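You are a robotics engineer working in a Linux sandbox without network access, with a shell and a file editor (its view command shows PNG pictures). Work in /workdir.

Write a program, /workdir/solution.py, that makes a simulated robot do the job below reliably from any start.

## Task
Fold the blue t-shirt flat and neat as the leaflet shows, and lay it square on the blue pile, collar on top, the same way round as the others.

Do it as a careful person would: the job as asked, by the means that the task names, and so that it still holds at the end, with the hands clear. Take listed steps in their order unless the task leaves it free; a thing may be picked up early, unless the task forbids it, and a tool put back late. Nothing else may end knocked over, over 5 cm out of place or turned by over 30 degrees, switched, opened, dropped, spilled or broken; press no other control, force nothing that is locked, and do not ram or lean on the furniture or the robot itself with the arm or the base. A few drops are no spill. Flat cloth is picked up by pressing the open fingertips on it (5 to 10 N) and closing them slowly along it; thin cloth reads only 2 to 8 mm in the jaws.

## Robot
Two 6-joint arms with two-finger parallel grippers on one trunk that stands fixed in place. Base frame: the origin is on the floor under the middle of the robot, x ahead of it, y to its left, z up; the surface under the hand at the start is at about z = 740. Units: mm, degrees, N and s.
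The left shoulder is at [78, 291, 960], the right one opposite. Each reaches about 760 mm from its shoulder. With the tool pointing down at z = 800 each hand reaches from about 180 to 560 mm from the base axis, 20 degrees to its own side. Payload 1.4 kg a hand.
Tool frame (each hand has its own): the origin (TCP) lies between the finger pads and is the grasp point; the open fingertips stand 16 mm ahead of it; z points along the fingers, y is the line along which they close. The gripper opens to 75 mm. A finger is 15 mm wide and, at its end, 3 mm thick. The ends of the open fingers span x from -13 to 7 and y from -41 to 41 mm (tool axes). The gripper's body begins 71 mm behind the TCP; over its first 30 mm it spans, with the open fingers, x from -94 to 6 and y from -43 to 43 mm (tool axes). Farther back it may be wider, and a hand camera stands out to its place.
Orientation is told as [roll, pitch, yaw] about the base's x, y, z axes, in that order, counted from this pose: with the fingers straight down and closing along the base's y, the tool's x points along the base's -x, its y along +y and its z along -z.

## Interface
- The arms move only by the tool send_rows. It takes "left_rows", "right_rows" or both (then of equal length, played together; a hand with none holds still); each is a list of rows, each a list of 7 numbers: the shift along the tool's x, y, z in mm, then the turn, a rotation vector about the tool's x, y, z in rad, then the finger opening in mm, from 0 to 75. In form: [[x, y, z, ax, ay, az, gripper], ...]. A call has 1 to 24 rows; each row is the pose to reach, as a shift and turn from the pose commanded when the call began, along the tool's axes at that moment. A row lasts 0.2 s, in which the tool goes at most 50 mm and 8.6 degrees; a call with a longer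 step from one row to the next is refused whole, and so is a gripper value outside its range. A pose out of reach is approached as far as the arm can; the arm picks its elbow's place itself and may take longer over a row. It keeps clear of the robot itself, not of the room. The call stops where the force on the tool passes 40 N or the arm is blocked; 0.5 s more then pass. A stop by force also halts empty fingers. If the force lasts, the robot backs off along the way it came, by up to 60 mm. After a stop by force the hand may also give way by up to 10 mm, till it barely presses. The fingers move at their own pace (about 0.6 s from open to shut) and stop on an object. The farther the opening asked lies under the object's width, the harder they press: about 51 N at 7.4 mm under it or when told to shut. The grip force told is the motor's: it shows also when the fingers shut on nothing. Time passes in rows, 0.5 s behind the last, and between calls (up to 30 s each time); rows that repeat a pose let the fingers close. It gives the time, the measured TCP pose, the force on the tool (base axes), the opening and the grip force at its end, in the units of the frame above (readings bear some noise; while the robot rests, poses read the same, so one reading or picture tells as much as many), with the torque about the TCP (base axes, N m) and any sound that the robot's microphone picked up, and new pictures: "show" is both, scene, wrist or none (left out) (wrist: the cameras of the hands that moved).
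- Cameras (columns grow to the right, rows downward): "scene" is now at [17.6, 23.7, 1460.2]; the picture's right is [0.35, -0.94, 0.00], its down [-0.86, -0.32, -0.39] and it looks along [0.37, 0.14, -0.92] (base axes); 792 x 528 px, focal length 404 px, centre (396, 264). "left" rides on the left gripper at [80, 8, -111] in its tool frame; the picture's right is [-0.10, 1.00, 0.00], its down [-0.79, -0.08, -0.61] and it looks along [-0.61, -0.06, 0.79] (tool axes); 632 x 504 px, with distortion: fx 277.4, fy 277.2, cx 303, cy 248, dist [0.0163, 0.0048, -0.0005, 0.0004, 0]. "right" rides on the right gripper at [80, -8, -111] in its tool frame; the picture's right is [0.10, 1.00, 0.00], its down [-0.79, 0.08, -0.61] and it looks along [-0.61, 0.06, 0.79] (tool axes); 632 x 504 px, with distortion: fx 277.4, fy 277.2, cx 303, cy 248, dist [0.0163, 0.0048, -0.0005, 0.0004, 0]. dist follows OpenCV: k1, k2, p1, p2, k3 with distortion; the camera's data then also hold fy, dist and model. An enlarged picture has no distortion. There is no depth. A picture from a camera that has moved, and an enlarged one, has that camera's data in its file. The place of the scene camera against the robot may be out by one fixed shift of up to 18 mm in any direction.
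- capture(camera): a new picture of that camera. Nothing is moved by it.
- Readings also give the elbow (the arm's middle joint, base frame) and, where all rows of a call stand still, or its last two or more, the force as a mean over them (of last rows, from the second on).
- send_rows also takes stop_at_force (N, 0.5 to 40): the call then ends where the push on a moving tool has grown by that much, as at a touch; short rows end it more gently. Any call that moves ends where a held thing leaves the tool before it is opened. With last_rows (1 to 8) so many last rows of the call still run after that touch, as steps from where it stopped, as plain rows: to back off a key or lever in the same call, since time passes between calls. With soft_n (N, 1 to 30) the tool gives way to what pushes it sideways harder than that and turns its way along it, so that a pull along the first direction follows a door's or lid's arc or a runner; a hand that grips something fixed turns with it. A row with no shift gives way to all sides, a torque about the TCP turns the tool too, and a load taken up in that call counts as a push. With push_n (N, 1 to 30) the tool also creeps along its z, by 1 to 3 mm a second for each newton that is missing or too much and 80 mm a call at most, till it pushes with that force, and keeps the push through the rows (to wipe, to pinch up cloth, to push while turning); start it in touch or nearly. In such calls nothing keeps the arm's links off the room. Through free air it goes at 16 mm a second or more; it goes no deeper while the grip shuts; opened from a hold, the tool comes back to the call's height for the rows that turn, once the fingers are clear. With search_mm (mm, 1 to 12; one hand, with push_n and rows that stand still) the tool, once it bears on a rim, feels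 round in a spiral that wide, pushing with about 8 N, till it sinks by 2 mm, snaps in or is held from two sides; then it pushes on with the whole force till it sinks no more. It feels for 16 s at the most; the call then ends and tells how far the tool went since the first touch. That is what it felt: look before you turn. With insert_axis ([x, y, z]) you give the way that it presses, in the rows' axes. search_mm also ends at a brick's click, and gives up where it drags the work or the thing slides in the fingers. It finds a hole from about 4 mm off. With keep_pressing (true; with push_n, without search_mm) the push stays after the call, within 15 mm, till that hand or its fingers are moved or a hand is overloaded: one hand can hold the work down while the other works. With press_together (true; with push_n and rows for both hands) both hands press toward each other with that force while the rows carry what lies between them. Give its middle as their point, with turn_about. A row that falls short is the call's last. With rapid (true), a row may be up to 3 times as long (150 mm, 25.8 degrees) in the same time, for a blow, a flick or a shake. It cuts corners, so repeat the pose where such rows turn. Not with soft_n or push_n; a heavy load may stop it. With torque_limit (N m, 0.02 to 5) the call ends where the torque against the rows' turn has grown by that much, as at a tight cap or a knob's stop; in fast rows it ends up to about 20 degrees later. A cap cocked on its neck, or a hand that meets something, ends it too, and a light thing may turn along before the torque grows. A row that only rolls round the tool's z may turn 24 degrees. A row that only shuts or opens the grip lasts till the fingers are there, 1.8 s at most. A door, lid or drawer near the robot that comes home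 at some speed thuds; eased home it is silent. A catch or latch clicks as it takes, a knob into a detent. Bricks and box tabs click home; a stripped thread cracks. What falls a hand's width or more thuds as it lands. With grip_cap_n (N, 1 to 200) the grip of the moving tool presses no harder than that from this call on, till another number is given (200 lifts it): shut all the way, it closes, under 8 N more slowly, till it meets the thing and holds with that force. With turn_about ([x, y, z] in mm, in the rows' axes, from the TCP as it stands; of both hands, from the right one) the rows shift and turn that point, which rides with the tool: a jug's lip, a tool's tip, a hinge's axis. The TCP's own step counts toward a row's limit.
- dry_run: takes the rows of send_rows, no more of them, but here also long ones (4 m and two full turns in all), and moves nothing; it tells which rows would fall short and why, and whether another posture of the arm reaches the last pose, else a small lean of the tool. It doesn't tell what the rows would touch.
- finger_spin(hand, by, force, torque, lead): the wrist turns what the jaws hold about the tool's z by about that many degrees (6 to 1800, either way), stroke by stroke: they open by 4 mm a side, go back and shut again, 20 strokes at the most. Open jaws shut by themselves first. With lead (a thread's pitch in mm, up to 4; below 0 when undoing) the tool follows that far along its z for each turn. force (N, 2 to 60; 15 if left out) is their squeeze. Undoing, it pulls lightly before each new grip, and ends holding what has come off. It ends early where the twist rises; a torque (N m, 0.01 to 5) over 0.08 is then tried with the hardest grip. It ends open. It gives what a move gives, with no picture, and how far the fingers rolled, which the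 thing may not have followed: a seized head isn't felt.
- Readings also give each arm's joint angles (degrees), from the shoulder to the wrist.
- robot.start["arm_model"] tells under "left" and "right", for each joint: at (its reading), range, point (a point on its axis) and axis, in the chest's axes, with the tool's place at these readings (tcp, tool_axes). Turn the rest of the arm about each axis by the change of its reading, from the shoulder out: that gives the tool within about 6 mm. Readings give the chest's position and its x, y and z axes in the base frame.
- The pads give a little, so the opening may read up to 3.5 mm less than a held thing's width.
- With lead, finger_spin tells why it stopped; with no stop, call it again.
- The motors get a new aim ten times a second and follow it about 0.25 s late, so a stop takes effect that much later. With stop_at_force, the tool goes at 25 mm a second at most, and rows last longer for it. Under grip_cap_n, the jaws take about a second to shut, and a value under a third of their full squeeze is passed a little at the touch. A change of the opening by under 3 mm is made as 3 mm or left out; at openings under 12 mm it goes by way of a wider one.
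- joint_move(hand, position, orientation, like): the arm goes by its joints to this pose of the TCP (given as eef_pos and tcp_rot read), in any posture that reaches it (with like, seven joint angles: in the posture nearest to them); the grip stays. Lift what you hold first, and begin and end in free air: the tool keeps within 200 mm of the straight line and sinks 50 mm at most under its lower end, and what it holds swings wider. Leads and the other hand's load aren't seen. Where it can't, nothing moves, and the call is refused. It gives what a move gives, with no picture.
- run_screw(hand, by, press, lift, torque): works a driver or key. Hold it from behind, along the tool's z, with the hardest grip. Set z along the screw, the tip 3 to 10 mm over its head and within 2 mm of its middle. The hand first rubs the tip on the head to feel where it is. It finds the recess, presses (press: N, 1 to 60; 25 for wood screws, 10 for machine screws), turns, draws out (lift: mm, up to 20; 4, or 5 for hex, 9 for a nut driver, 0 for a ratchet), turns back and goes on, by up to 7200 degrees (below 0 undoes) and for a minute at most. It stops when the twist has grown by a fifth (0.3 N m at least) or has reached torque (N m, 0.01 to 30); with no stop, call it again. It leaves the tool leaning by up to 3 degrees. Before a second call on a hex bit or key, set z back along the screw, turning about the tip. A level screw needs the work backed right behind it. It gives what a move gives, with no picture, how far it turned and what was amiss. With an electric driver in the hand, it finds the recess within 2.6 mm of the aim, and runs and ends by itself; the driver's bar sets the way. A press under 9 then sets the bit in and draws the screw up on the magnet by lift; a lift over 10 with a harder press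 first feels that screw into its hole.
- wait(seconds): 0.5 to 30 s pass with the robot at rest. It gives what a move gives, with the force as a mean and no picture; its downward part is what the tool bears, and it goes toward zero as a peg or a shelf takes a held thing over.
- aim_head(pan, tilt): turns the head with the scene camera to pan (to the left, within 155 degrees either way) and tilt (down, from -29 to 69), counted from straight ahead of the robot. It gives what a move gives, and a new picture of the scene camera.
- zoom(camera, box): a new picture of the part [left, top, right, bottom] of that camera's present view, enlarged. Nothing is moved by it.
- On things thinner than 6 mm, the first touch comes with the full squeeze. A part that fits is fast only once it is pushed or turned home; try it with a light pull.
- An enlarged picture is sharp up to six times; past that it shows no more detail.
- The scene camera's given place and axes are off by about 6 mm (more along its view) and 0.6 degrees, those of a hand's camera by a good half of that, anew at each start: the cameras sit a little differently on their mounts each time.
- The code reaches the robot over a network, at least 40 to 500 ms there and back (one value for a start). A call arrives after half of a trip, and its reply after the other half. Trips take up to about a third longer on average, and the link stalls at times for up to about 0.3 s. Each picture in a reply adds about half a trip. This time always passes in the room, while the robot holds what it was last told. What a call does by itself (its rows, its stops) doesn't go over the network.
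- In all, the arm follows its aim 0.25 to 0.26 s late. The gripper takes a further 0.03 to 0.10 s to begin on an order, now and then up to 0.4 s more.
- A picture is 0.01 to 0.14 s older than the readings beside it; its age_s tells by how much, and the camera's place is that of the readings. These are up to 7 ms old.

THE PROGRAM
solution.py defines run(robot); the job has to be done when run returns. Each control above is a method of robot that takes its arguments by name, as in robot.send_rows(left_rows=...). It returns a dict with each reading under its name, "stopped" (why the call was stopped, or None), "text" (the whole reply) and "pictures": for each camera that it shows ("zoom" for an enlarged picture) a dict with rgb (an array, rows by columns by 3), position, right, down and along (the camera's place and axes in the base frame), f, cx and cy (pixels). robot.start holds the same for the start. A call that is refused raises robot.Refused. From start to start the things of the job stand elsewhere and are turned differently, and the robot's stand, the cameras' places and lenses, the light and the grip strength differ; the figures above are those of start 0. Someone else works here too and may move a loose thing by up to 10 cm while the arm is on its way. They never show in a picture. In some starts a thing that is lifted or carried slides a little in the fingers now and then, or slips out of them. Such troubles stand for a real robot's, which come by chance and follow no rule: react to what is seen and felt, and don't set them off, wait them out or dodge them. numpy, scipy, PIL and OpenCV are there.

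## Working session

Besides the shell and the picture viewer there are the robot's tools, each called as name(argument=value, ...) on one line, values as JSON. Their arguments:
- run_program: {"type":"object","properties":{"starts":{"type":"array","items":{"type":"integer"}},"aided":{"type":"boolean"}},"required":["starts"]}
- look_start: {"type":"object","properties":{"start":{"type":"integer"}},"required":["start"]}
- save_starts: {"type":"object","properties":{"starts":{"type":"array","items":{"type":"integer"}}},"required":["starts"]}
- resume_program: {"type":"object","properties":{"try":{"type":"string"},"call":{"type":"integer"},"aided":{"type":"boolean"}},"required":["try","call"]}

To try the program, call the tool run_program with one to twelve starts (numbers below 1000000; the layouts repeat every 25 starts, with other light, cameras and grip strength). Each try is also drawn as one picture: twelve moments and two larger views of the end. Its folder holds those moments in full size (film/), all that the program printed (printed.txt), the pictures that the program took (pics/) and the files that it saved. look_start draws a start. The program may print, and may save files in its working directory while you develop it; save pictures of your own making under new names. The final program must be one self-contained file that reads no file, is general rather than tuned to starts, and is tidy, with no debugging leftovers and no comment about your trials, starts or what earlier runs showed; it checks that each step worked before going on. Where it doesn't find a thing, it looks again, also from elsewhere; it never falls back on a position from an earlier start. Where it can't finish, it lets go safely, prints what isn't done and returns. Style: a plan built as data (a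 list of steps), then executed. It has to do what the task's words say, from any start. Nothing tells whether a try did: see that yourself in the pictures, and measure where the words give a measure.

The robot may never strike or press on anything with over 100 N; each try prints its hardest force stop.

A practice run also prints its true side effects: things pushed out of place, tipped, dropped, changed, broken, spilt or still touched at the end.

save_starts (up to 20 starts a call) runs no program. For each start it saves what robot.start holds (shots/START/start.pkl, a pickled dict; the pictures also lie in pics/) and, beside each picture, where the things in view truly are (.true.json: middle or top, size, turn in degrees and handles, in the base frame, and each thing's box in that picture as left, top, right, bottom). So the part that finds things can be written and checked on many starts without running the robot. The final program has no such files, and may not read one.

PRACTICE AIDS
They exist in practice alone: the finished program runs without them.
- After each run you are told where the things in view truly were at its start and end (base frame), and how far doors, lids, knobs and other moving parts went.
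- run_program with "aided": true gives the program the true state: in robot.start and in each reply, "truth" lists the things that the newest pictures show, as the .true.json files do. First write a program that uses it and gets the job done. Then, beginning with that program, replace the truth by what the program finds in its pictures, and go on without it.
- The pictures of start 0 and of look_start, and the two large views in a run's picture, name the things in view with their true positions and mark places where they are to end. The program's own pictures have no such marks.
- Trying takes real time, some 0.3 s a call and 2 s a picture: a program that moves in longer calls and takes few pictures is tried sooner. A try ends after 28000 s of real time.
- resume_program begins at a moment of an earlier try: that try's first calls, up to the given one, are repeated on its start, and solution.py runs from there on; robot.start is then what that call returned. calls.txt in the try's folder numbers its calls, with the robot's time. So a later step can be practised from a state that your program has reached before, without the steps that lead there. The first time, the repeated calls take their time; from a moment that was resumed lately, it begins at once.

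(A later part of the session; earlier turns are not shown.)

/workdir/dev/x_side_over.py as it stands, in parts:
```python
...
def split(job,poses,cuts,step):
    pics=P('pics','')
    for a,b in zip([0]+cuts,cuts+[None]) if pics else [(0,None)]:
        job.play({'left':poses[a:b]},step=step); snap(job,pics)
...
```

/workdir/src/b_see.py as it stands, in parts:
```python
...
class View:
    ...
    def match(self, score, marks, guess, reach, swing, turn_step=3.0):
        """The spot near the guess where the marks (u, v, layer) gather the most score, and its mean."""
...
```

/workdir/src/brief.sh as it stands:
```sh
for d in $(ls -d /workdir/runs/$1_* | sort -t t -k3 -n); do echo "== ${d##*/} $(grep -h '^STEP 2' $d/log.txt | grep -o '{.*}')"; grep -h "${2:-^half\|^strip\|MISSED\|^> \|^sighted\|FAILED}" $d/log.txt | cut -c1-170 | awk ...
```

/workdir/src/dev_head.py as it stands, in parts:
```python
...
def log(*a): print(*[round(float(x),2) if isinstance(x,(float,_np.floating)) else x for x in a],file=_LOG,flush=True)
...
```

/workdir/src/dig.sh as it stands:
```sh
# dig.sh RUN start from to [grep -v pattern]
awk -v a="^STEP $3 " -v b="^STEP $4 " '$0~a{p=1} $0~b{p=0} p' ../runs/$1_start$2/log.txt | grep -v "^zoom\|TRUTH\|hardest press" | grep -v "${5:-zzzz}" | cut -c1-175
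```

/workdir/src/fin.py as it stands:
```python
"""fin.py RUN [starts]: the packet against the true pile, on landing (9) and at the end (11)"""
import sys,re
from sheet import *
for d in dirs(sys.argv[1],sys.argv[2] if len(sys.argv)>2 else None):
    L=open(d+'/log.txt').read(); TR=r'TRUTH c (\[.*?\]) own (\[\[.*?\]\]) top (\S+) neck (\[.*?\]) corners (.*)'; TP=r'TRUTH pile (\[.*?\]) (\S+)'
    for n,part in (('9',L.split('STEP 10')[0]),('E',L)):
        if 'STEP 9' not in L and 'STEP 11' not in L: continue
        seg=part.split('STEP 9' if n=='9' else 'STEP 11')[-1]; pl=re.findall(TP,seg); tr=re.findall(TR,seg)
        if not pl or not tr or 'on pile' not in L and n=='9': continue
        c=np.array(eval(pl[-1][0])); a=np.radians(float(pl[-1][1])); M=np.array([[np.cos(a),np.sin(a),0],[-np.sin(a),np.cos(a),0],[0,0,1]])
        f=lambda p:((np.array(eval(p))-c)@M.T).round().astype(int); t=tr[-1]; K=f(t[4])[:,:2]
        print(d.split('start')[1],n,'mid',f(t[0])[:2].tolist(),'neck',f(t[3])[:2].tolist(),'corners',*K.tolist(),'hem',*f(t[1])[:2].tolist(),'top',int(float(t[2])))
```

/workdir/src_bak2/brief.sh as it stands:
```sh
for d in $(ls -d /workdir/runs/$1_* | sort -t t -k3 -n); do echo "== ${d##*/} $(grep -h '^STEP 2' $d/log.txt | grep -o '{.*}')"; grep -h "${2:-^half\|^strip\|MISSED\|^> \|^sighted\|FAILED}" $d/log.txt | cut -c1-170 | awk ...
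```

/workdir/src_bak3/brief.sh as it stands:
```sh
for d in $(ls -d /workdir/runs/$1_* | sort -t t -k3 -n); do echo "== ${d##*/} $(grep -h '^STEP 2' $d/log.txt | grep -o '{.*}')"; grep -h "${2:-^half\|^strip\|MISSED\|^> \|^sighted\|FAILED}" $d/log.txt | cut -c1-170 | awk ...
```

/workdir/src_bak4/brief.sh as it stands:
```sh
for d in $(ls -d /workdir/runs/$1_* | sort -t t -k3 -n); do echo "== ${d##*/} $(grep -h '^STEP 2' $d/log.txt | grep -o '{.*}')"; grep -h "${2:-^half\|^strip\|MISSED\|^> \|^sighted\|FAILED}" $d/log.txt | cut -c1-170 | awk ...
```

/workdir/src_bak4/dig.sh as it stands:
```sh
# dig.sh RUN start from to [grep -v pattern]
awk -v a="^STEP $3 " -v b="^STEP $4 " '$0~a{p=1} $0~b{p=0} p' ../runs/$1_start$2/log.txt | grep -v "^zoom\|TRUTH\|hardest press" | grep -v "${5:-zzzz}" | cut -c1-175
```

```bash
cd /workdir/src; bash brief.sh 041 "^twirl\|^packet\|AGAIN\|FAILED" | cut -c1-150; python3 fin.py 041
```

```text
== 041_start127 {'TF': 6.5}
packet Spot((451.6,8.3),2.8) length 212.0 [194. 194. 192. 192. 192. 191. 190. 190. 191. 190. 190.]
twirl right -194.77 first 150.0 room 15.0
packet Spot((330.0,-87.5),179.4) length 220.0 [194. 193. 193. 192. 191. 191. 190. 190. 190. 190. 190.]
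== 041_start128 {'TF': 6.5}
packet Spot((428.6,-5.3),11.3) length 210.0 [161. 161. 163. 165. 172. 176. 179. 181. 185. 188. 189.]
twirl left 186.72 first -150.0 room 15.0
packet Spot((327.4,-80.1),180.3) length 220.0 [160. 164. 167. 169. 172. 173. 174. 178. 181. 183. 187.]
== 041_start129 {'TF': 6.5}
packet Spot((435.2,-20.5),-0.5) length 212.0 [196. 192. 195. 196. 198. 197. 195. 194. 193. 194. 193.]
twirl right -191.5 first 150.0 room 15.0
packet Spot((329.9,-98.2),175.1) length 220.0 [188. 189. 192. 191. 192. 192. 194. 194. 193. 194. 192.]
== 041_start132 {'TF': 6.5}
packet Spot((452.6,9.7),3.8) length 213.0 [187. 184. 182. 180. 177. 179. 180. 180. 184. 190. 195.]
twirl left 194.2 first -150.0 room 15.0
packet Spot((348.1,-54.3),168.9) length 221.0 [179. 177. 178. 178. 178. 178. 179. 180. 186. 190. 195.]
== 041_start133 {'TF': 6.5}
packet Spot((429.0,-26.6),1.8) length 208.0 [189. 191. 192. 193. 192. 191. 190. 190. 188. 189. 188.]
twirl right -193.78 first 150.0 room 15.0
packet Spot((376.5,-71.0),204.8) length 212.0 [190. 188. 187. 187. 187. 186. 186. 186. 185. 188. 184.]
AGAIN turn the packet round
twirl right -29.12 first 20.0 room 15.0
packet Spot((380.7,-74.1),190.4) length 213.0 [188. 184. 185. 187. 187. 187. 186. 187. 187. 188. 185.]
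AGAIN slide the pile within reach of both hands
== 041_start137 {'TF': 6.5}
packet Spot((438.5,-19.8),3.2) length 207.0 [193. 191. 193. 192. 193. 192. 193. 191. 193. 193. 195.]
twirl right -195.19 first 150.0 room 15.0
packet Spot((365.6,-80.3),181.4) length 217.0 [182. 184. 185. 188. 188. 189. 191. 192. 193. 194. 194.]
== 041_start140 {'TF': 6.5}
packet Spot((444.5,0.5),-0.3) length 210.0 [192. 190. 186. 187. 188. 189. 189. 190. 190. 189. 189.]
twirl right -191.74 first 150.0 room 15.0
packet Spot((361.0,-100.6),210.3) length 219.0 [183. 183. 184. 184. 185. 185. 186. 187. 187. 187. 188.]
AGAIN turn the packet round
twirl right -36.35 first 30.0 room 15.0
packet Spot((357.2,-89.4),201.7) length 222.0 [189. 188. 189. 189. 189. 190. 191. 190. 189. 190. 190.]
AGAIN turn the packet round
twirl right -24.92 first 20.0 room 15.0
packet Spot((356.5,-86.7),199.8) length 220.0 [188. 188. 190. 188. 189. 190. 190. 190. 189. 191. 189.]
AGAIN turn the packet round
FAILED turn the packet round it did not come out right
== 041_start142 {'TF': 6.5}
packet Spot((437.3,-24.1),0.8) length 204.0 [174. 171. 172. 173. 173. 174. 174. 161. 163. 162. 177.]
twirl right -192.8 first 150.0 room 15.0
packet Spot((341.9,-85.1),180.2) length 218.0 [165. 163. 168. 169. 170. 171. 170. 171. 172. 176. 178.]
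== 041_start144 {'TF': 6.5}
packet Spot((441.5,-5.7),2.0) length 206.0 [187. 185. 187. 187. 190. 187. 192. 193. 195. 195. 196.]
twirl right -194.04 first 150.0 room 15.0
packet Spot((340.3,-95.1),198.0) length 219.0 [187. 186. 186. 187. 188. 192. 194. 195. 196. 197. 197.]
FAILED slide the pile back to its place the pile is not in sight
== 041_start145 {'TF': 6.5}
packet Spot((430.8,-23.5),0.6) length 205.0 [190. 190. 189. 188. 187. 186. 189. 190. 192. 196. 175.]
twirl right -192.61 first 150.0 room 15.0
packet Spot((335.3,-79.1),181.3) length 219.0 [188. 188. 187. 187. 186. 185. 188. 188. 189. 192. 194.]
== 041_start148 {'TF': 6.5}
packet Spot((448.5,6.3),3.5) length 212.0 [178. 175. 174. 175. 176. 177. 178. 179. 178. 177. 175.]
twirl left 194.53 first -150.0 room 15.0
packet Spot((324.1,-74.0),180.5) length 224.0 [179. 178. 177. 178. 179. 179. 179. 179. 177. 176. 176.]
== 041_start149 {'TF': 6.5}
packet Spot((436.0,-8.6),0.1) length 204.0 [187. 186. 185. 184. 183. 185. 186. 188. 189. 190. 191.]
twirl right -192.13 first 150.0 room 15.0
packet Spot((324.8,-74.3),173.7) length 214.0 [180. 181. 181. 182. 183. 185. 186. 188. 189. 190. 191.]
127 9 mid [-16, -1] neck [98, -2] corners [-110, 90] [-110, -92] [88, -102] [75, 108] hem [85, 66, 20] [78, -91, 11] top 815
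127 E mid [-17, 1] neck [98, 0] corners [-112, -90] [86, -100] [73, 109] [-111, 92] hem [84, 67, 20] [75, -93, 11] top 817
128 9 mid [-27, -12] neck [99, -3] corners [-120, 70] [-123, -80] [88, -93] [82, 87] hem [57, 66, 15] [53, -69, 18] top 824
128 E mid [-28, -8] neck [99, -1] corners [-123, -78] [87, -92] [83, 88] [-124, 69] hem [57, 68, 15] [52, -67, 18] top 824
129 9 mid [-12, -9] neck [106, 4] corners [-100, -107] [97, -106] [92, 94] [-106, 81] hem [64, 61, 12] [83, -86, 16] top 816
129 E mid [-11, -7] neck [107, 4] corners [-106, -100] [96, -106] [93, 94] [-103, 86] hem [64, 61, 12] [84, -85, 15] top 816
132 9 mid [-12, -1] neck [111, -31] corners [-102, -94] [93, -98] [101, 91] [-108, 89] hem [39, 115, -20] [83, -55, 15] top 822
132 E mid [-13, 5] neck [109, -27] corners [-104, -89] [90, -95] [101, 94] [-116, 89] hem [39, 117, -29] [82, -51, 15] top 820
133 9 mid [-15, -8] neck [96, -36] corners [-124, -88] [70, -122] [100, 76] [-89, 92] hem [80, 82, 16] [69, -62, 21] top 822
133 E mid [-91, 299] neck [15, 344] corners [-209, 337] [-130, 169] [46, 259] [-58, 438] hem [-69, 430, 14] [11, 305, 20] top 821
137 9 mid [-13, 1] neck [100, 4] corners [-99, -100] [101, -94] [81, 103] [-114, 90] hem [78, 94, 15] [100, -63, 20] top 818
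137 E mid [-12, 15] neck [102, 17] corners [-115, 105] [-98, -88] [101, -82] [81, 115] hem [75, 106, -9] [100, -50, 20] top 813
142 9 mid [-8, 9] neck [94, 0] corners [-115, 79] [-96, -81] [102, -84] [81, 106] hem [74, 80, 19] [74, -52, 16] top 820
142 E mid [-8, 16] neck [95, 6] corners [-115, 87] [-96, -74] [102, -78] [82, 111] hem [75, 86, 19] [74, -46, 16] top 820
144 9 mid [-9, -5] neck [106, -21] corners [-106, 88] [-103, -97] [95, -109] [87, 99] hem [80, 59, 22] [97, -72, 18] top 817
144 E mid [-18, 8] neck [94, -22] corners [-112, -78] [58, -71] [85, 98] [-110, 100] hem [77, 60, 21] [53, -63, 12] top 839
145 9 mid [-18, 10] neck [100, 18] corners [-114, 98] [-108, -83] [80, -91] [84, 107] hem [79, 93, 22] [82, -35, 18] top 819
145 E mid [-17, 16] neck [100, 22] corners [-113, 105] [-108, -78] [79, -86] [83, 113] hem [79, 100, 11] [81, -29, 18] top 819
148 9 mid [-22, 14] neck [98, 11] corners [-111, 93] [-114, -73] [66, -94] [78, 109] hem [73, 98, 9] [83, -42, 14] top 819
148 E mid [-21, 18] neck [99, 15] corners [-112, 97] [-113, -69] [66, -90] [77, 115] hem [74, 105, 3] [82, -37, 13] top 819
149 9 mid [-7, 2] neck [106, 3] corners [-96, -94] [99, -98] [85, 113] [-110, 88] hem [82, 70, 16] [93, -72, 16] top 813
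149 E mid [-7, 12] neck [107, 11] corners [-109, 100] [-99, -84] [98, -89] [86, 121] hem [84, 78, 15] [92, -63, 15] top 813
```

```bash
cd /workdir/src; grep -n "^> \|^STEP" ../runs/041_start142/log.txt | cut -c1-220; cat ../runs/041_start142/printed.txt; ls ../runs/041_start142; grep -n -i "stop\|force" ../runs/041_start142/calls.txt | head
```

```text
3:STEP 0 find the shirt and the pile call 0 t 0.0
11:STEP 1 set the camera by the fingertips call 3 t 3.1
23:STEP 2 fold the first side and sleeve in call 6 t 9.6 layout 17 {'TF': 6.5} error [16.6 -2.2  3.6]
72:STEP 3 make room at the other corner call 21 t 40.4
78:STEP 4 fold the second side and sleeve in call 22 t 40.4
139:STEP 5 make room at the hem call 50 t 84.6
144:STEP 6 fold the hem to the collar call 51 t 84.6
167:> stopped in row 3 (left hand): the force on the tool passed its limit at 40 N (the readings are from after the stop); the commanded pose is now the measured one
197:STEP 7 turn the packet round call 68 t 114.8
213:STEP 8 slide the pile within reach of both hands call 77 t 135.2
233:STEP 9 turn the packet over onto the pile call 87 t 148.9
286:STEP 10 square it on the pile call 110 t 186.0
290:STEP 11 slide the pile back to its place call 111 t 186.0
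The shirt is folded and lies on the pile.
calls.txt
film
film.png
log.txt
pics
printed.txt
sights.pkl
solution.py
states.txt
```

```bash
cd /workdir/src; sed -n 144,197p ../runs/041_start142/log.txt | grep -v TRUTH | cut -c1-200; bash dig.sh 041 140 6 7 | head -50
```

```text
STEP 6 fold the hem to the collar call 51 t 84.6
  t=89.9 l aim [261.4  44.  804. ] err [0.8 1.6 0.7] ori [-95.  30.   7.] F [0.9, 0.3, 1.1] gap 75.1
  t=89.9 r aim [257.9 -83.9 804. ] err [ 1.6 -0.4  0.6] ori [91. 30. -7.] F [0.4, -0.8, 0.4] gap 74.8
  t=90.7 l aim [261.4  44.  777.4] err [0.9 0.8 2. ] ori [-95.  30.   7.] F [-0.1, 0.3, 0.7] gap 75.1
  t=90.7 r aim [257.9 -83.9 777.4] err [2.  1.2 0.4] ori [92. 30. -7.] F [-0.4, 0.2, 0.9] gap 74.8
sighted left [ -2. -14.   0.] 0.88 h 3
sighted right [ 1. 14.  0.] 0.65 h 3
  t=92.1 l aim [259.4  30.  756.2] err [0.  0.8 2.9] ori [-95.  30.   7.] F [-0.9, 0.1, 1.5] gap 36.0
  t=92.1 r aim [258.9 -69.9 756.2] err [0.2 0.  1. ] ori [92. 30. -7.] F [0.3, 0.0, 0.7] gap 35.7
  t=92.9 l aim [259.4  30.  753.9] err [0.4 1.4 1.9] ori [-95.  30.   7.] F [0.7, -0.5, 1.4] gap 36.0
  t=92.9 r aim [258.9 -69.9 754.1] err [ 0.6 -0.4  0.6] ori [92. 30. -7.] F [-0.2, -0.6, 0.1] gap 35.7
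  t=93.8 l aim [259.4  30.  751.7] err [0.  0.6 1.6] ori [-95.  30.   7.] F [0.3, 1.0, 0.7] gap 36.0
  t=93.8 r aim [258.9 -69.9 752.1] err [0.1 0.4 0.8] ori [92. 30. -7.] F [0.0, 0.4, 1.6] gap 35.7
  t=94.6 l aim [259.4  30.  749.4] err [0.  0.5 1.5] ori [-95.  30.   7.] F [-0.6, 0.8, 0.6] gap 36.0
  t=94.6 r aim [258.9 -69.9 750.1] err [-0.3  0.4  1.1] ori [92. 30. -7.] F [0.0, -1.2, 0.9] gap 35.7
  t=95.4 l aim [259.4  30.  747.2] err [ 0.3 -0.4  1.7] ori [-95.  30.   7.] F [-0.3, 0.1, 2.6] gap 36.0
  t=95.4 r aim [258.9 -69.9 748.1] err [1.1 0.9 1.7] ori [92. 30. -7.] F [-1.1, -0.4, 2.8] gap 35.7
  t=96.2 l aim [259.4  30.  745. ] err [ 0.4 -0.2  3.1] ori [-95.  30.   7.] F [-3.1, 2.5, 9.9] gap 36.0
  t=96.2 r aim [258.9 -69.9 747. ] err [2.1 2.2 2.4] ori [92. 30. -7.] F [-0.9, -0.9, 5.5] gap 35.7
sighted left [ -1. -13.   0.] 0.87 h 3.67
sighted right [ 1. 12.  0.] 0.63 h 5.12
  t=97.4 l aim [260.4  26.5 750.1] err [0. 0. 0.] ori [-96.  31.   7.] F [1.0, -0.2, 3.3] gap 18.4
  t=97.4 r aim [267.4 -64.2 750.9] err [0. 0. 0.] ori [92. 31. -8.] F [0.3, 0.7, 1.4] gap 20.7
> stopped in row 3 (left hand): the force on the tool passed its limit at 40 N (the readings are from after the stop); the commanded pose is now the measured one
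course left [0. 0. 0.] room 22
course right [0. 0. 0.] room 2
course left [0. 0. 0.] room 2
  t=101.3 l aim [230.8  31.4 930. ] err [-0.6 -1.3 -1.5] ori [-95.  31.   6.] F [0.2, -0.5, -0.3] gap 3.4
  t=101.3 r aim [229.2 -71.6 930. ] err [-0.5  0.9 -0.5] ori [93. 31. -8.] F [0.6, 0.1, -1.2] gap 3.7
zoom call 62 fold the hem to the collar
collar [324.8   5. ] 2.81 0.48
course left [  0. -15.   0.] room 56
course right [  0. -15.   0.] room 6
course left [  0. -15.   0.] room 6
  t=105.8 l aim [503.9  26.4 770. ] err [-0.4  1.2 -2.6] ori [-89.  30.  -0.] F [-1.3, -0.2, 1.3] gap 3.4
  t=105.8 r aim [508.7 -76.6 770. ] err [-0.5 -1.4 -0.5] ori [91. 29. -0.] F [-2.5, -0.2, 0.6] gap 3.7
  t=107.6 l aim [528.9  26.9 770. ] err [-2.5  2.2 -4.3] ori [-88.  29.  -0.] F [-3.1, 1.0, 0.2] gap 23.5
  t=107.6 r aim [533.7 -76.1 770. ] err [-1.1 -2.7 -1.9] ori [91. 29.  0.] F [2.4, 0.3, -0.5] gap 23.5
course left [0. 0. 0.] room 39
course right [0. 0. 0.] room 6
course left [0. 0. 0.] room 6
  t=109.0 l aim [528.9  26.9 825. ] err [-1.9  2.5 -5.2] ori [-88.  29.  -1.] F [-3.3, 1.0, -1.8] gap 23.5
  t=109.0 r aim [533.7 -76.1 825. ] err [-0.5 -1.8 -3.3] ori [91. 29.  0.] F [-1.8, -0.1, -0.5] gap 23.5
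  t=113.9 l aim [130. 520. 965.] err [1.  2.4 8.4] ori [60.  1.  1.] F [0.8, 1.5, 0.6] gap 23.5
  t=113.9 r aim [ 130. -520.  965.] err [-2.6  0.1  4.3] ori [-60.   0.  -0.] F [0.7, -1.8, -0.2] gap 23.5
  t=114.8 l aim [130. 520. 965.] err [-1.  -1.3  0.3] ori [60. -0.  0.] F [0.4, -0.3, -0.4] gap 23.5
zoom call 68 fold the hem to the collar
signs [16.  10.8  0.3  0.9]
packet Spot((437.3,-24.1),0.8) length 204.0 [174. 171. 172. 173. 173. 174. 174. 161. 163. 162. 177.]
STEP 7 turn the packet round call 68 t 114.8
STEP 6 fold the hem to the collar call 37 t 71.3
  t=76.8 l aim [236.8  69.4 804. ] err [ 0.8  0.5 -0.8] ori [-94.  30.   7.] F [0.0, 0.1, 0.5] gap 74.8
  t=76.8 r aim [234.7 -58.6 804. ] err [-0.1 -0.6 -0.7] ori [92. 30. -7.] F [0.2, 1.2, -0.9] gap 75.1
  t=77.6 l aim [236.8  69.4 777.4] err [ 1.2 -0.3 -0.7] ori [-94.  30.   7.] F [-0.1, 0.3, 0.2] gap 74.8
  t=77.6 r aim [235.7 -58.8 789.8] err [0. 0. 0.] ori [92. 30. -7.] F [0.2, 0.1, 1.6] gap 75.1
> right hand out of reach, approached as far as the arm can: row 1 (row 1: the arm would meet the robot's body; short by 12.0 mm and 0.0 degrees)
sighted left [ -4. -13.   0.] 0.74 h 3
sighted right [-6. 28.  0.] 0.44 h 3
  t=79.3 l aim [238.8  56.4 756.2] err [ 0.7 -0.7  0.2] ori [-94.  30.   7.] F [-0.1, -0.5, 0.8] gap 35.7
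  t=79.3 r aim [240.7 -30.6 756.2] err [-0.2  0.1  2.1] ori [93. 30. -7.] F [-1.4, -2.2, 11.5] gap 36.0
  t=80.1 l aim [238.8  56.4 754.1] err [ 0.7 -0.7  0.1] ori [-94.  30.   7.] F [-1.0, 0.2, 2.5] gap 35.7
  t=81.0 l aim [238.8  56.4 752.1] err [ 0.9 -0.5  1. ] ori [-94.  30.   7.] F [-0.8, 1.8, 9.5] gap 35.7
sighted left [-2. -7.  0.] 0.74 h 8.78
sighted right [-5. 21.  0.] 0.67 h 13.81
  t=82.4 l aim [238.8  56.4 774.1] err [-0.1 -0.4 -1.6] ori [-94.  30.   7.] F [0.5, -1.0, -0.6] gap 24.9
  t=82.4 r aim [240.7 -30.6 778.2] err [-1.6 -0.7 -1.4] ori [93. 30. -7.] F [0.2, -0.5, -0.3] gap 23.2
  t=83.7 l aim [238.8  62.4 756.2] err [ 0.8 -0.  -1.1] ori [-94.  30.   7.] F [1.2, -0.1, 0.0] gap 36.0
  t=83.7 r aim [239.7 -37.6 756.2] err [-0.7  0.3  0.6] ori [93. 30. -7.] F [-1.4, -2.3, 8.8] gap 36.2
  t=84.5 l aim [238.8  62.4 754.2] err [ 0.4 -0.5 -0.2] ori [-94.  30.   7.] F [-0.6, 0.2, 3.7] gap 36.0
  t=85.3 l aim [238.8  62.4 753.2] err [ 0.8 -1.1  0.3] ori [-94.  30.   7.] F [-1.1, 1.6, 5.1] gap 36.0
  t=87.8 l aim [256.8  62.1 751.3] err [-0.7 -3.2  0.7] ori [-94.  31.   7.] F [-1.8, -0.2, 4.4] gap 2.0
  t=87.8 r aim [257.7 -37.9 754.3] err [-4.1  4.7  2. ] ori [93. 31. -6.] F [-3.5, -0.6, 8.8] gap 3.8
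course left [0. 0. 0.] room 19
course right [0. 0. 0.] room 4
course left [0. 0. 0.] room 4
  t=91.7 l aim [233.   62.6 930. ] err [ 0.2  0.2 -1.5] ori [-95.  30.   7.] F [0.3, -0.5, -0.7] gap 2.0
  t=91.7 r aim [234.  -37.4 930. ] err [-1.8  0.9 -1. ] ori [93. 30. -7.] F [-1.2, 0.2, -0.9] gap 3.8
collar [338.    1.4] 4.13 0.42
course left [  0. -15.   0.] room 26
course right [  0. -15.   0.] room 4
course left [  0. -15.   0.] room 4
  t=96.2 l aim [516.9  55.7 770. ] err [-0.1 -0.  -0.3] ori [-87.  31.   0.] F [1.4, 0.0, 0.4] gap 2.0
  t=96.2 r aim [527.  -44.1 770. ] err [-0.9  1.   0.8] ori [93. 29. -0.] F [-2.8, -1.4, 1.0] gap 3.8
  t=98.0 l aim [541.8  57.1 770. ] err [ 0.1 -0.4 -0.6] ori [-87.  31.   0.] F [0.4, -0.2, -0.3] gap 24.1
  t=98.0 r aim [552.  -42.7 770. ] err [3.  2.7 3.1] ori [94. 29. -1.] F [-2.5, -1.3, 0.8] gap 23.8
course left [0. 0. 0.] room 42
course right [15.  0.  0.] room 11
course left [0. 0. 0.] room 11
  t=99.5 l aim [541.8  57.1 825. ] err [-0.1 -0.2 -2.9] ori [-87.  31.   0.] F [-0.7, 0.1, -0.2] gap 24.1
  t=99.5 r aim [552.  -42.7 825. ] err [-1.   2.  -0.6] ori [94. 44. -1.] F [1.8, 0.7, 0.4] gap 23.8
  t=104.4 l aim [130. 520. 965.] err [ 1.4 -0.3 -1.6] ori [60.  0. -0.] F [0.7, -0.1, -0.6] gap 24.1
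  t=104.4 r aim [ 130. -520.  965.] err [ 0.4 -1.   0.1] ori [-59.   0.   0.] F [0.6, -1.3, 1.3] gap 23.8
signs [30.9  0.7  0.3  4.6]
packet Spot((444.5,0.5),-0.3) length 210.0 [192. 190. 186. 187. 188. 189. 189. 190. 190. 189. 189.]
```

```bash
cd /workdir/src; cat > sl.py <<'E'
import sys,re,glob,numpy as np
for r in sys.argv[1].split(','):
  for d in sorted(glob.glob(f'/workdir/runs/{r}_*')):
    try: L=open(d+'/log.txt').read().split('\n')
    except: continue
    for i,l in enumerate(L):
        if l.startswith('slide'):
            a=np.array(re.findall(r'Spot\(\((\S+),(\S+)\),(\S+)\)',l),float)
            nx=[x for x in L[i+1:] if x.startswith(('pile Spot','slide','RETRY'))][:2]
            if len(nx)<2 or not nx[1].startswith('pile'): continue
            b=np.array(re.findall(r'Spot\(\((\S+),(\S+)\),(\S+)\)',nx[1])[0],float)
            print(d[-12:],a[0].round().astype(int),'->',a[1].round().astype(int),'by',round(a[1][2]-a[0][2]),'err',(b-a[1]).round().astype(int),*[x if not re.match(r'-?\d+\.\d+',x) else round(float(x)) for x in l.split()[3:]])
E
python3 sl.py 037,038,039,040,041 | cut -c1-150
```

```text
037_start100 [530 444   1] -> [503 175 -10] by -11 err [ 4  7 -3] side -90 skew -1 offset 12 lean -30 spin 180 roll 0 room 13
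037_start100 [506 182 -13] -> [530 444   1] by 14 err [-12  10  14] side 90 skew 1 offset -15 lean 0 spin 0 roll 0 room 28
037_start100 [527 470  14] -> [530 444   1] by -14 err [  8 -15   4] side -90 skew -1 offset 57 lean 0 spin 0 roll 15 room 2
037_start104 [457 282 -26] -> [423 175  -8] by 18 err [-5 -8  2] side -90 skew -1 offset -40 lean 0 spin 180 roll 0 room 46
037_start104 [418 167  -6] -> [457 282 -26] by -20 err [ -4 -11  -4] side 90 skew -3 offset 47 lean 10 spin 180 roll 0 room 41
037_start107 [350 448   0] -> [356 175   2] by 2 err [-5  3  1] side -90 skew 0 offset -2 lean 0 spin 180 roll 0 room 46
037_start107 [351 178   3] -> [350 448   0] by -2 err [-3 -6 -1] side 90 skew -1 offset 4 lean 10 spin 180 roll 0 room 41
037_start108 [515 468  29] -> [525 175 -20] by -49 err [ 7 -5 -4] side -90 skew -3 offset 47 lean -30 spin 180 roll 5 room 19
037_start108 [532 170 -24] -> [515 468  29] by 54 err [ 4 14 -8] side 90 skew 1 offset -46 lean 0 spin 0 roll -10 room 10
037_start109 [423 429  23] -> [461 175  -6] by -29 err [-2  2 -1] side -90 skew 0 offset 29 lean 0 spin 180 roll 0 room 46
037_start109 [459 177  -7] -> [423 429  23] by 30 err [-5 -7  4] side 90 skew 0 offset -30 lean 0 spin 180 roll 0 room 12
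037_start110 [381 347 -13] -> [363 175   0] by 13 err [ 5  5 -1] side -90 skew 0 offset -19 lean 0 spin 180 roll 0 room 46
037_start110 [368 180  -1] -> [381 347 -13] by -12 err [ 11 -11   2] side 90 skew 2 offset 14 lean 10 spin 180 roll 0 room 41
037_start112 [461 485  29] -> [501 175 -12] by -41 err [-4  8 -4] side -90 skew -1 offset 36 lean -10 spin 180 roll 0 room 28
037_start112 [497 183 -16] -> [461 485  29] by 45 err [-6  7  3] side 90 skew 0 offset -38 lean 0 spin 0 roll 0 room 22
037_start115 [461 321  17] -> [478 175  -4] by -21 err [-7 11 -4] side -90 skew 0 offset 36 lean 0 spin 180 roll 0 room 46
037_start115 [471 186  -8] -> [461 321  17] by 25 err [-34 -19 -12] side 90 skew 0 offset -47 lean 0 spin 180 roll -5 room 32
037_start122 [451 443  25] -> [491 175  -8] by -33 err [-6  5 -2] side -90 skew 0 offset 31 lean 0 spin 180 roll 0 room 46
037_start122 [485 180 -10] -> [451 443  25] by 35 err [-17 -15  -2] side 90 skew 0 offset -33 lean 0 spin 0 roll 0 room 29
037_start124 [401 490  18] -> [439 175  -4] by -22 err [-4  8  0] side -90 skew 0 offset 18 lean 0 spin 180 roll 0 room 46
037_start124 [435 182  -4] -> [401 490  18] by 22 err [-6 -5  6] side 90 skew -1 offset -17 lean 0 spin 180 roll 0 room 39
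040_start102 [348 442 -20] -> [313 175   4] by 24 err [-18   0  -4] side -90 skew 1 offset -24 lean 0 spin 180 roll 0 room 46
040_start102 [295 175   0] -> [348 442 -20] by -21 err [-18  18  -8] side 90 skew -1 offset 21 lean 20 spin 180 roll 0 room 16
040_start103 [370 426 -24] -> [328 175   4] by 28 err [11  5  5] side -90 skew 0 offset -28 lean 0 spin 180 roll 0 room 46
040_start103 [340 180   9] -> [370 426 -24] by -33 err [-11 -27 -28] side 90 skew 0 offset 34 lean 10 spin 180 roll 0 room 21
040_start107 [350 448   2] -> [361 175   2] by 0 err [-1  5  0] side -90 skew 0 offset -1 lean 0 spin 180 roll 0 room 46
040_start107 [360 180   2] -> [350 448   2] by 0 err [ 1 -5  4] side 90 skew 0 offset 0 lean 10 spin 180 roll 0 room 26
040_start108 [516 468  29] -> [525 175 -20] by -49 err [  6 -11  -3] side -90 skew -3 offset 47 lean -30 spin 180 roll 5 room 19
040_start108 [532 164 -23] -> [516 468  29] by 52 err [ 39  53 -34] side 90 skew 0 offset -43 lean 0 spin 0 roll -10 room 15
040_start112 [461 485  30] -> [505 175 -12] by -42 err [-2  4 -4] side -90 skew -1 offset 35 lean -10 spin 180 roll 0 room 19
040_start112 [503 179 -16] -> [461 485  30] by 46 err [-6 11  4] side 90 skew 1 offset -39 lean 10 spin 0 roll -5 room 19
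040_start113 [370 428 -11] -> [352 175   2] by 13 err [-5  3  0] side -90 skew 1 offset -14 lean 0 spin 180 roll 0 room 46
040_start113 [347 178   2] -> [370 428 -11] by -13 err [ 3 -4  0] side 90 skew -1 offset 15 lean 10 spin 180 roll 0 room 35
040_start117 [394 414  -6] -> [383 175   0] by 6 err [-2  8  0] side -90 skew 0 offset -7 lean 0 spin 180 roll 0 room 46
040_start117 [381 183   0] -> [394 414  -6] by -6 err [-6 -4  3] side 90 skew 0 offset 8 lean 10 spin 180 roll 0 room 25
040_start120 [355 312  13] -> [375 175   2] by -11 err [6 3 2] side -90 skew 1 offset 18 lean 0 spin 180 roll 0 room 46
040_start120 [381 178   4] -> [355 312  13] by 9 err [-4  3  4] side 90 skew 3 offset -20 lean 0 spin 180 roll 0 room 41
040_start122 [451 444  26] -> [490 175  -8] by -34 err [ 1  6 -2] side -90 skew 0 offset 32 lean 0 spin 180 roll 0 room 45
040_start122 [491 181 -10] -> [451 444  26] by 35 err [-18  23   8] side 90 skew 1 offset -34 lean 0 spin 0 roll 0 room 13
041_start127 [346 458 -20] -> [332 175  10] by 30 err [-18   1  -4] side -90 skew 2 offset -30 lean 0 spin 180 roll 0 room 45
041_start127 [314 176   6] -> [346 458 -20] by -26 err [ 1 -6 -2] side 90 skew 0 offset 22 lean 10 spin 180 roll 0 room 15
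041_start128 [364 424 -23] -> [335 175   6] by 29 err [12  5  8] side -90 skew 2 offset -32 lean 0 spin 180 roll 0 room 46
041_start128 [348 180  14] -> [364 424 -23] by -37 err [ -8 -11   7] side 90 skew 1 offset 37 lean 10 spin 180 roll 0 room 22
041_start129 [461 284 -27] -> [424 175 -10] by 17 err [-5 -6  2] side -90 skew 0 offset -38 lean 0 spin 180 roll 0 room 46
041_start129 [419 170  -8] -> [461 284 -27] by -19 err [-6 -7  3] side 90 skew -2 offset 43 lean 10 spin 180 roll 0 room 39
041_start132 [343 458   0] -> [352 175   2] by 2 err [0 7 1] side -90 skew 1 offset -2 lean 0 spin 180 roll 0 room 46
041_start132 [353 182   3] -> [343 458   0] by -2 err [-5  5  3] side 90 skew 0 offset 2 lean 10 spin 180 roll 0 room 29
041_start133 [530 470  24] -> [526 175 -22] by -46 err [ 37 -36  16] side -90 skew -2 offset 43 lean 0 spin 0 roll 10 room 28
041_start133 [563 139  -6] -> [530 470  24] by 30 err [-12  -9   7] side 90 skew -3 offset -17 lean 0 spin 180 roll -25 room -8
041_start137 [463 489  29] -> [504 175 -12] by -41 err [-6  6 -4] side -90 skew -1 offset 35 lean -10 spin 180 roll 0 room 23
041_start137 [497 180 -16] -> [463 489  29] by 45 err [0 8 0] side 90 skew 0 offset -36 lean 0 spin 180 roll -5 room 14
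041_start142 [394 412  -6] -> [386 175   0] by 6 err [-2  7  2] side -90 skew 1 offset -8 lean 0 spin 180 roll 0 room 46
041_start142 [383 182   2] -> [394 412  -6] by -8 err [-9  1  2] side 90 skew -1 offset 9 lean 10 spin 180 roll 0 room 22
041_start144 [323 363 -22] -> [309 175  10] by 32 err [ 0  5 -1] side -90 skew 2 offset -47 lean -10 spin 180 roll 0 room 10
041_start144 [308 180   9] -> [323 363 -22] by -32 err [ 22  64 -11] side 90 skew 2 offset 40 lean 0 spin 180 roll 10 room 5
041_start145 [365 319  12] -> [383 175   2] by -10 err [1 6 0] side -90 skew 0 offset 18 lean 0 spin 180 roll 0 room 46
041_start145 [385 181   2] -> [365 319  12] by 10 err [-4  9  3] side 90 skew 1 offset -19 lean 0 spin 180 roll 0 room 44
041_start148 [340 486  10] -> [373 175   2] by -8 err [ 2 13  0] side -90 skew 0 offset 6 lean 0 spin 180 roll 0 room 46
041_start148 [375 188   2] -> [340 486  10] by 8 err [14 16 -1] side 90 skew 1 offset -8 lean 10 spin 180 roll 0 room 21
041_start149 [404 492  18] -> [436 175  -6] by -24 err [-4  8  0] side -90 skew 0 offset 20 lean 0 spin 180 roll 0 room 46
041_start149 [432 183  -6] -> [404 492  18] by 25 err [-3  0  3] side 90 skew -1 offset -19 lean 0 spin 180 roll 0 room 34
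```

```bash
cd /workdir/src; python3 fin.py 040 | grep " 9 "; python3 fin.py 037 | grep " 9 "; grep -h "^abreast" ../runs/040_start1{08,12,22}/log.txt
```

```text
102 9 mid [-22, -3] neck [84, 37] corners [-105, 68] [-87, -89] [95, -84] [62, 104] hem [56, 43, 18] [70, -9, 21] top 830
103 9 mid [-2, -21] neck [32, 84] corners [-92, -83] [47, -101] [89, 82] [-78, 100] hem [-22, 99, 21] [16, -58, 12] top 840
107 9 mid [-8, -3] neck [115, -2] corners [-102, 87] [-101, -89] [75, -115] [94, 97] hem [71, 74, 21] [75, -64, 19] top 819
108 9 mid [-15, -12] neck [104, -25] corners [-115, -95] [81, -113] [100, 83] [-93, 84] hem [93, 92, 17] [43, -96, 8] top 821
112 9 mid [5, -1] neck [117, 8] corners [-92, -91] [111, -102] [96, 107] [-99, 79] hem [100, 97, 14] [110, -60, 14] top 818
113 9 mid [-14, -3] neck [103, -16] corners [-101, -87] [92, -97] [100, 73] [-99, 90] hem [98, 49, 15] [75, -53, 12] top 817
117 9 mid [12, -3] neck [123, -1] corners [-88, 86] [-86, -94] [115, -110] [114, 99] hem [105, 88, 9] [111, -84, 7] top 817
120 9 mid [-15, 3] neck [94, 17] corners [-115, 72] [-105, -80] [86, -89] [70, 101] hem [75, 77, 19] [88, -53, 18] top 820
122 9 mid [-17, -2] neck [92, 15] corners [-94, -95] [102, -87] [76, 96] [-113, 81] hem [88, 45, 21] [109, -55, 21] top 815
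100 9 mid [6, -3] neck [121, -12] corners [-79, -92] [115, -104] [103, 97] [-91, 90] hem [89, 102, 16] [103, -47, 15] top 815
104 9 mid [1, -14] neck [103, 5] corners [-83, -113] [103, -103] [80, 98] [-90, 82] hem [57, -3, 12] [96, -51, 28] top 816
107 9 mid [19, -62] neck [50, 69] corners [-97, -95] [105, -187] [76, 61] [-48, 87] hem [47, 0, 17] [-19, -138, -29] top 823
108 9 mid [-15, -11] neck [100, -8] corners [-106, -105] [78, -114] [97, 81] [-104, 87] hem [86, 41, 20] [84, -84, 8] top 816
109 9 mid [11, -12] neck [120, -20] corners [-90, -89] [106, -121] [119, 80] [-83, 72] hem [110, 33, 15] [107, -82, 12] top 816
110 9 mid [0, -5] neck [114, -12] corners [-95, 74] [-90, -88] [109, -104] [102, 88] hem [98, 45, 17] [107, -59, 15] top 819
112 9 mid [11, -5] neck [122, -4] corners [-86, -104] [109, -113] [108, 107] [-88, 87] hem [109, 79, 16] [112, -102, 2] top 820
115 9 mid [22, 11] neck [25, -100] corners [-85, 87] [-74, -94] [151, -67] [75, 81] hem [72, -96, 11] [43, 5, 16] top 838
122 9 mid [-7, 0] neck [98, 13] corners [-97, -89] [106, -90] [87, 106] [-102, 81] hem [101, 64, 18] [117, -61, 21] top 816
124 9 mid [6, -8] neck [114, -17] corners [-89, -103] [115, -98] [111, 93] [-90, 89] hem [111, 62, 16] [119, -81, 7] top 812
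abreast [20. 35.] 50 room 10
abreast [20. 30.] 50 room 10
abreast [15. 35.] 50 room 13
```

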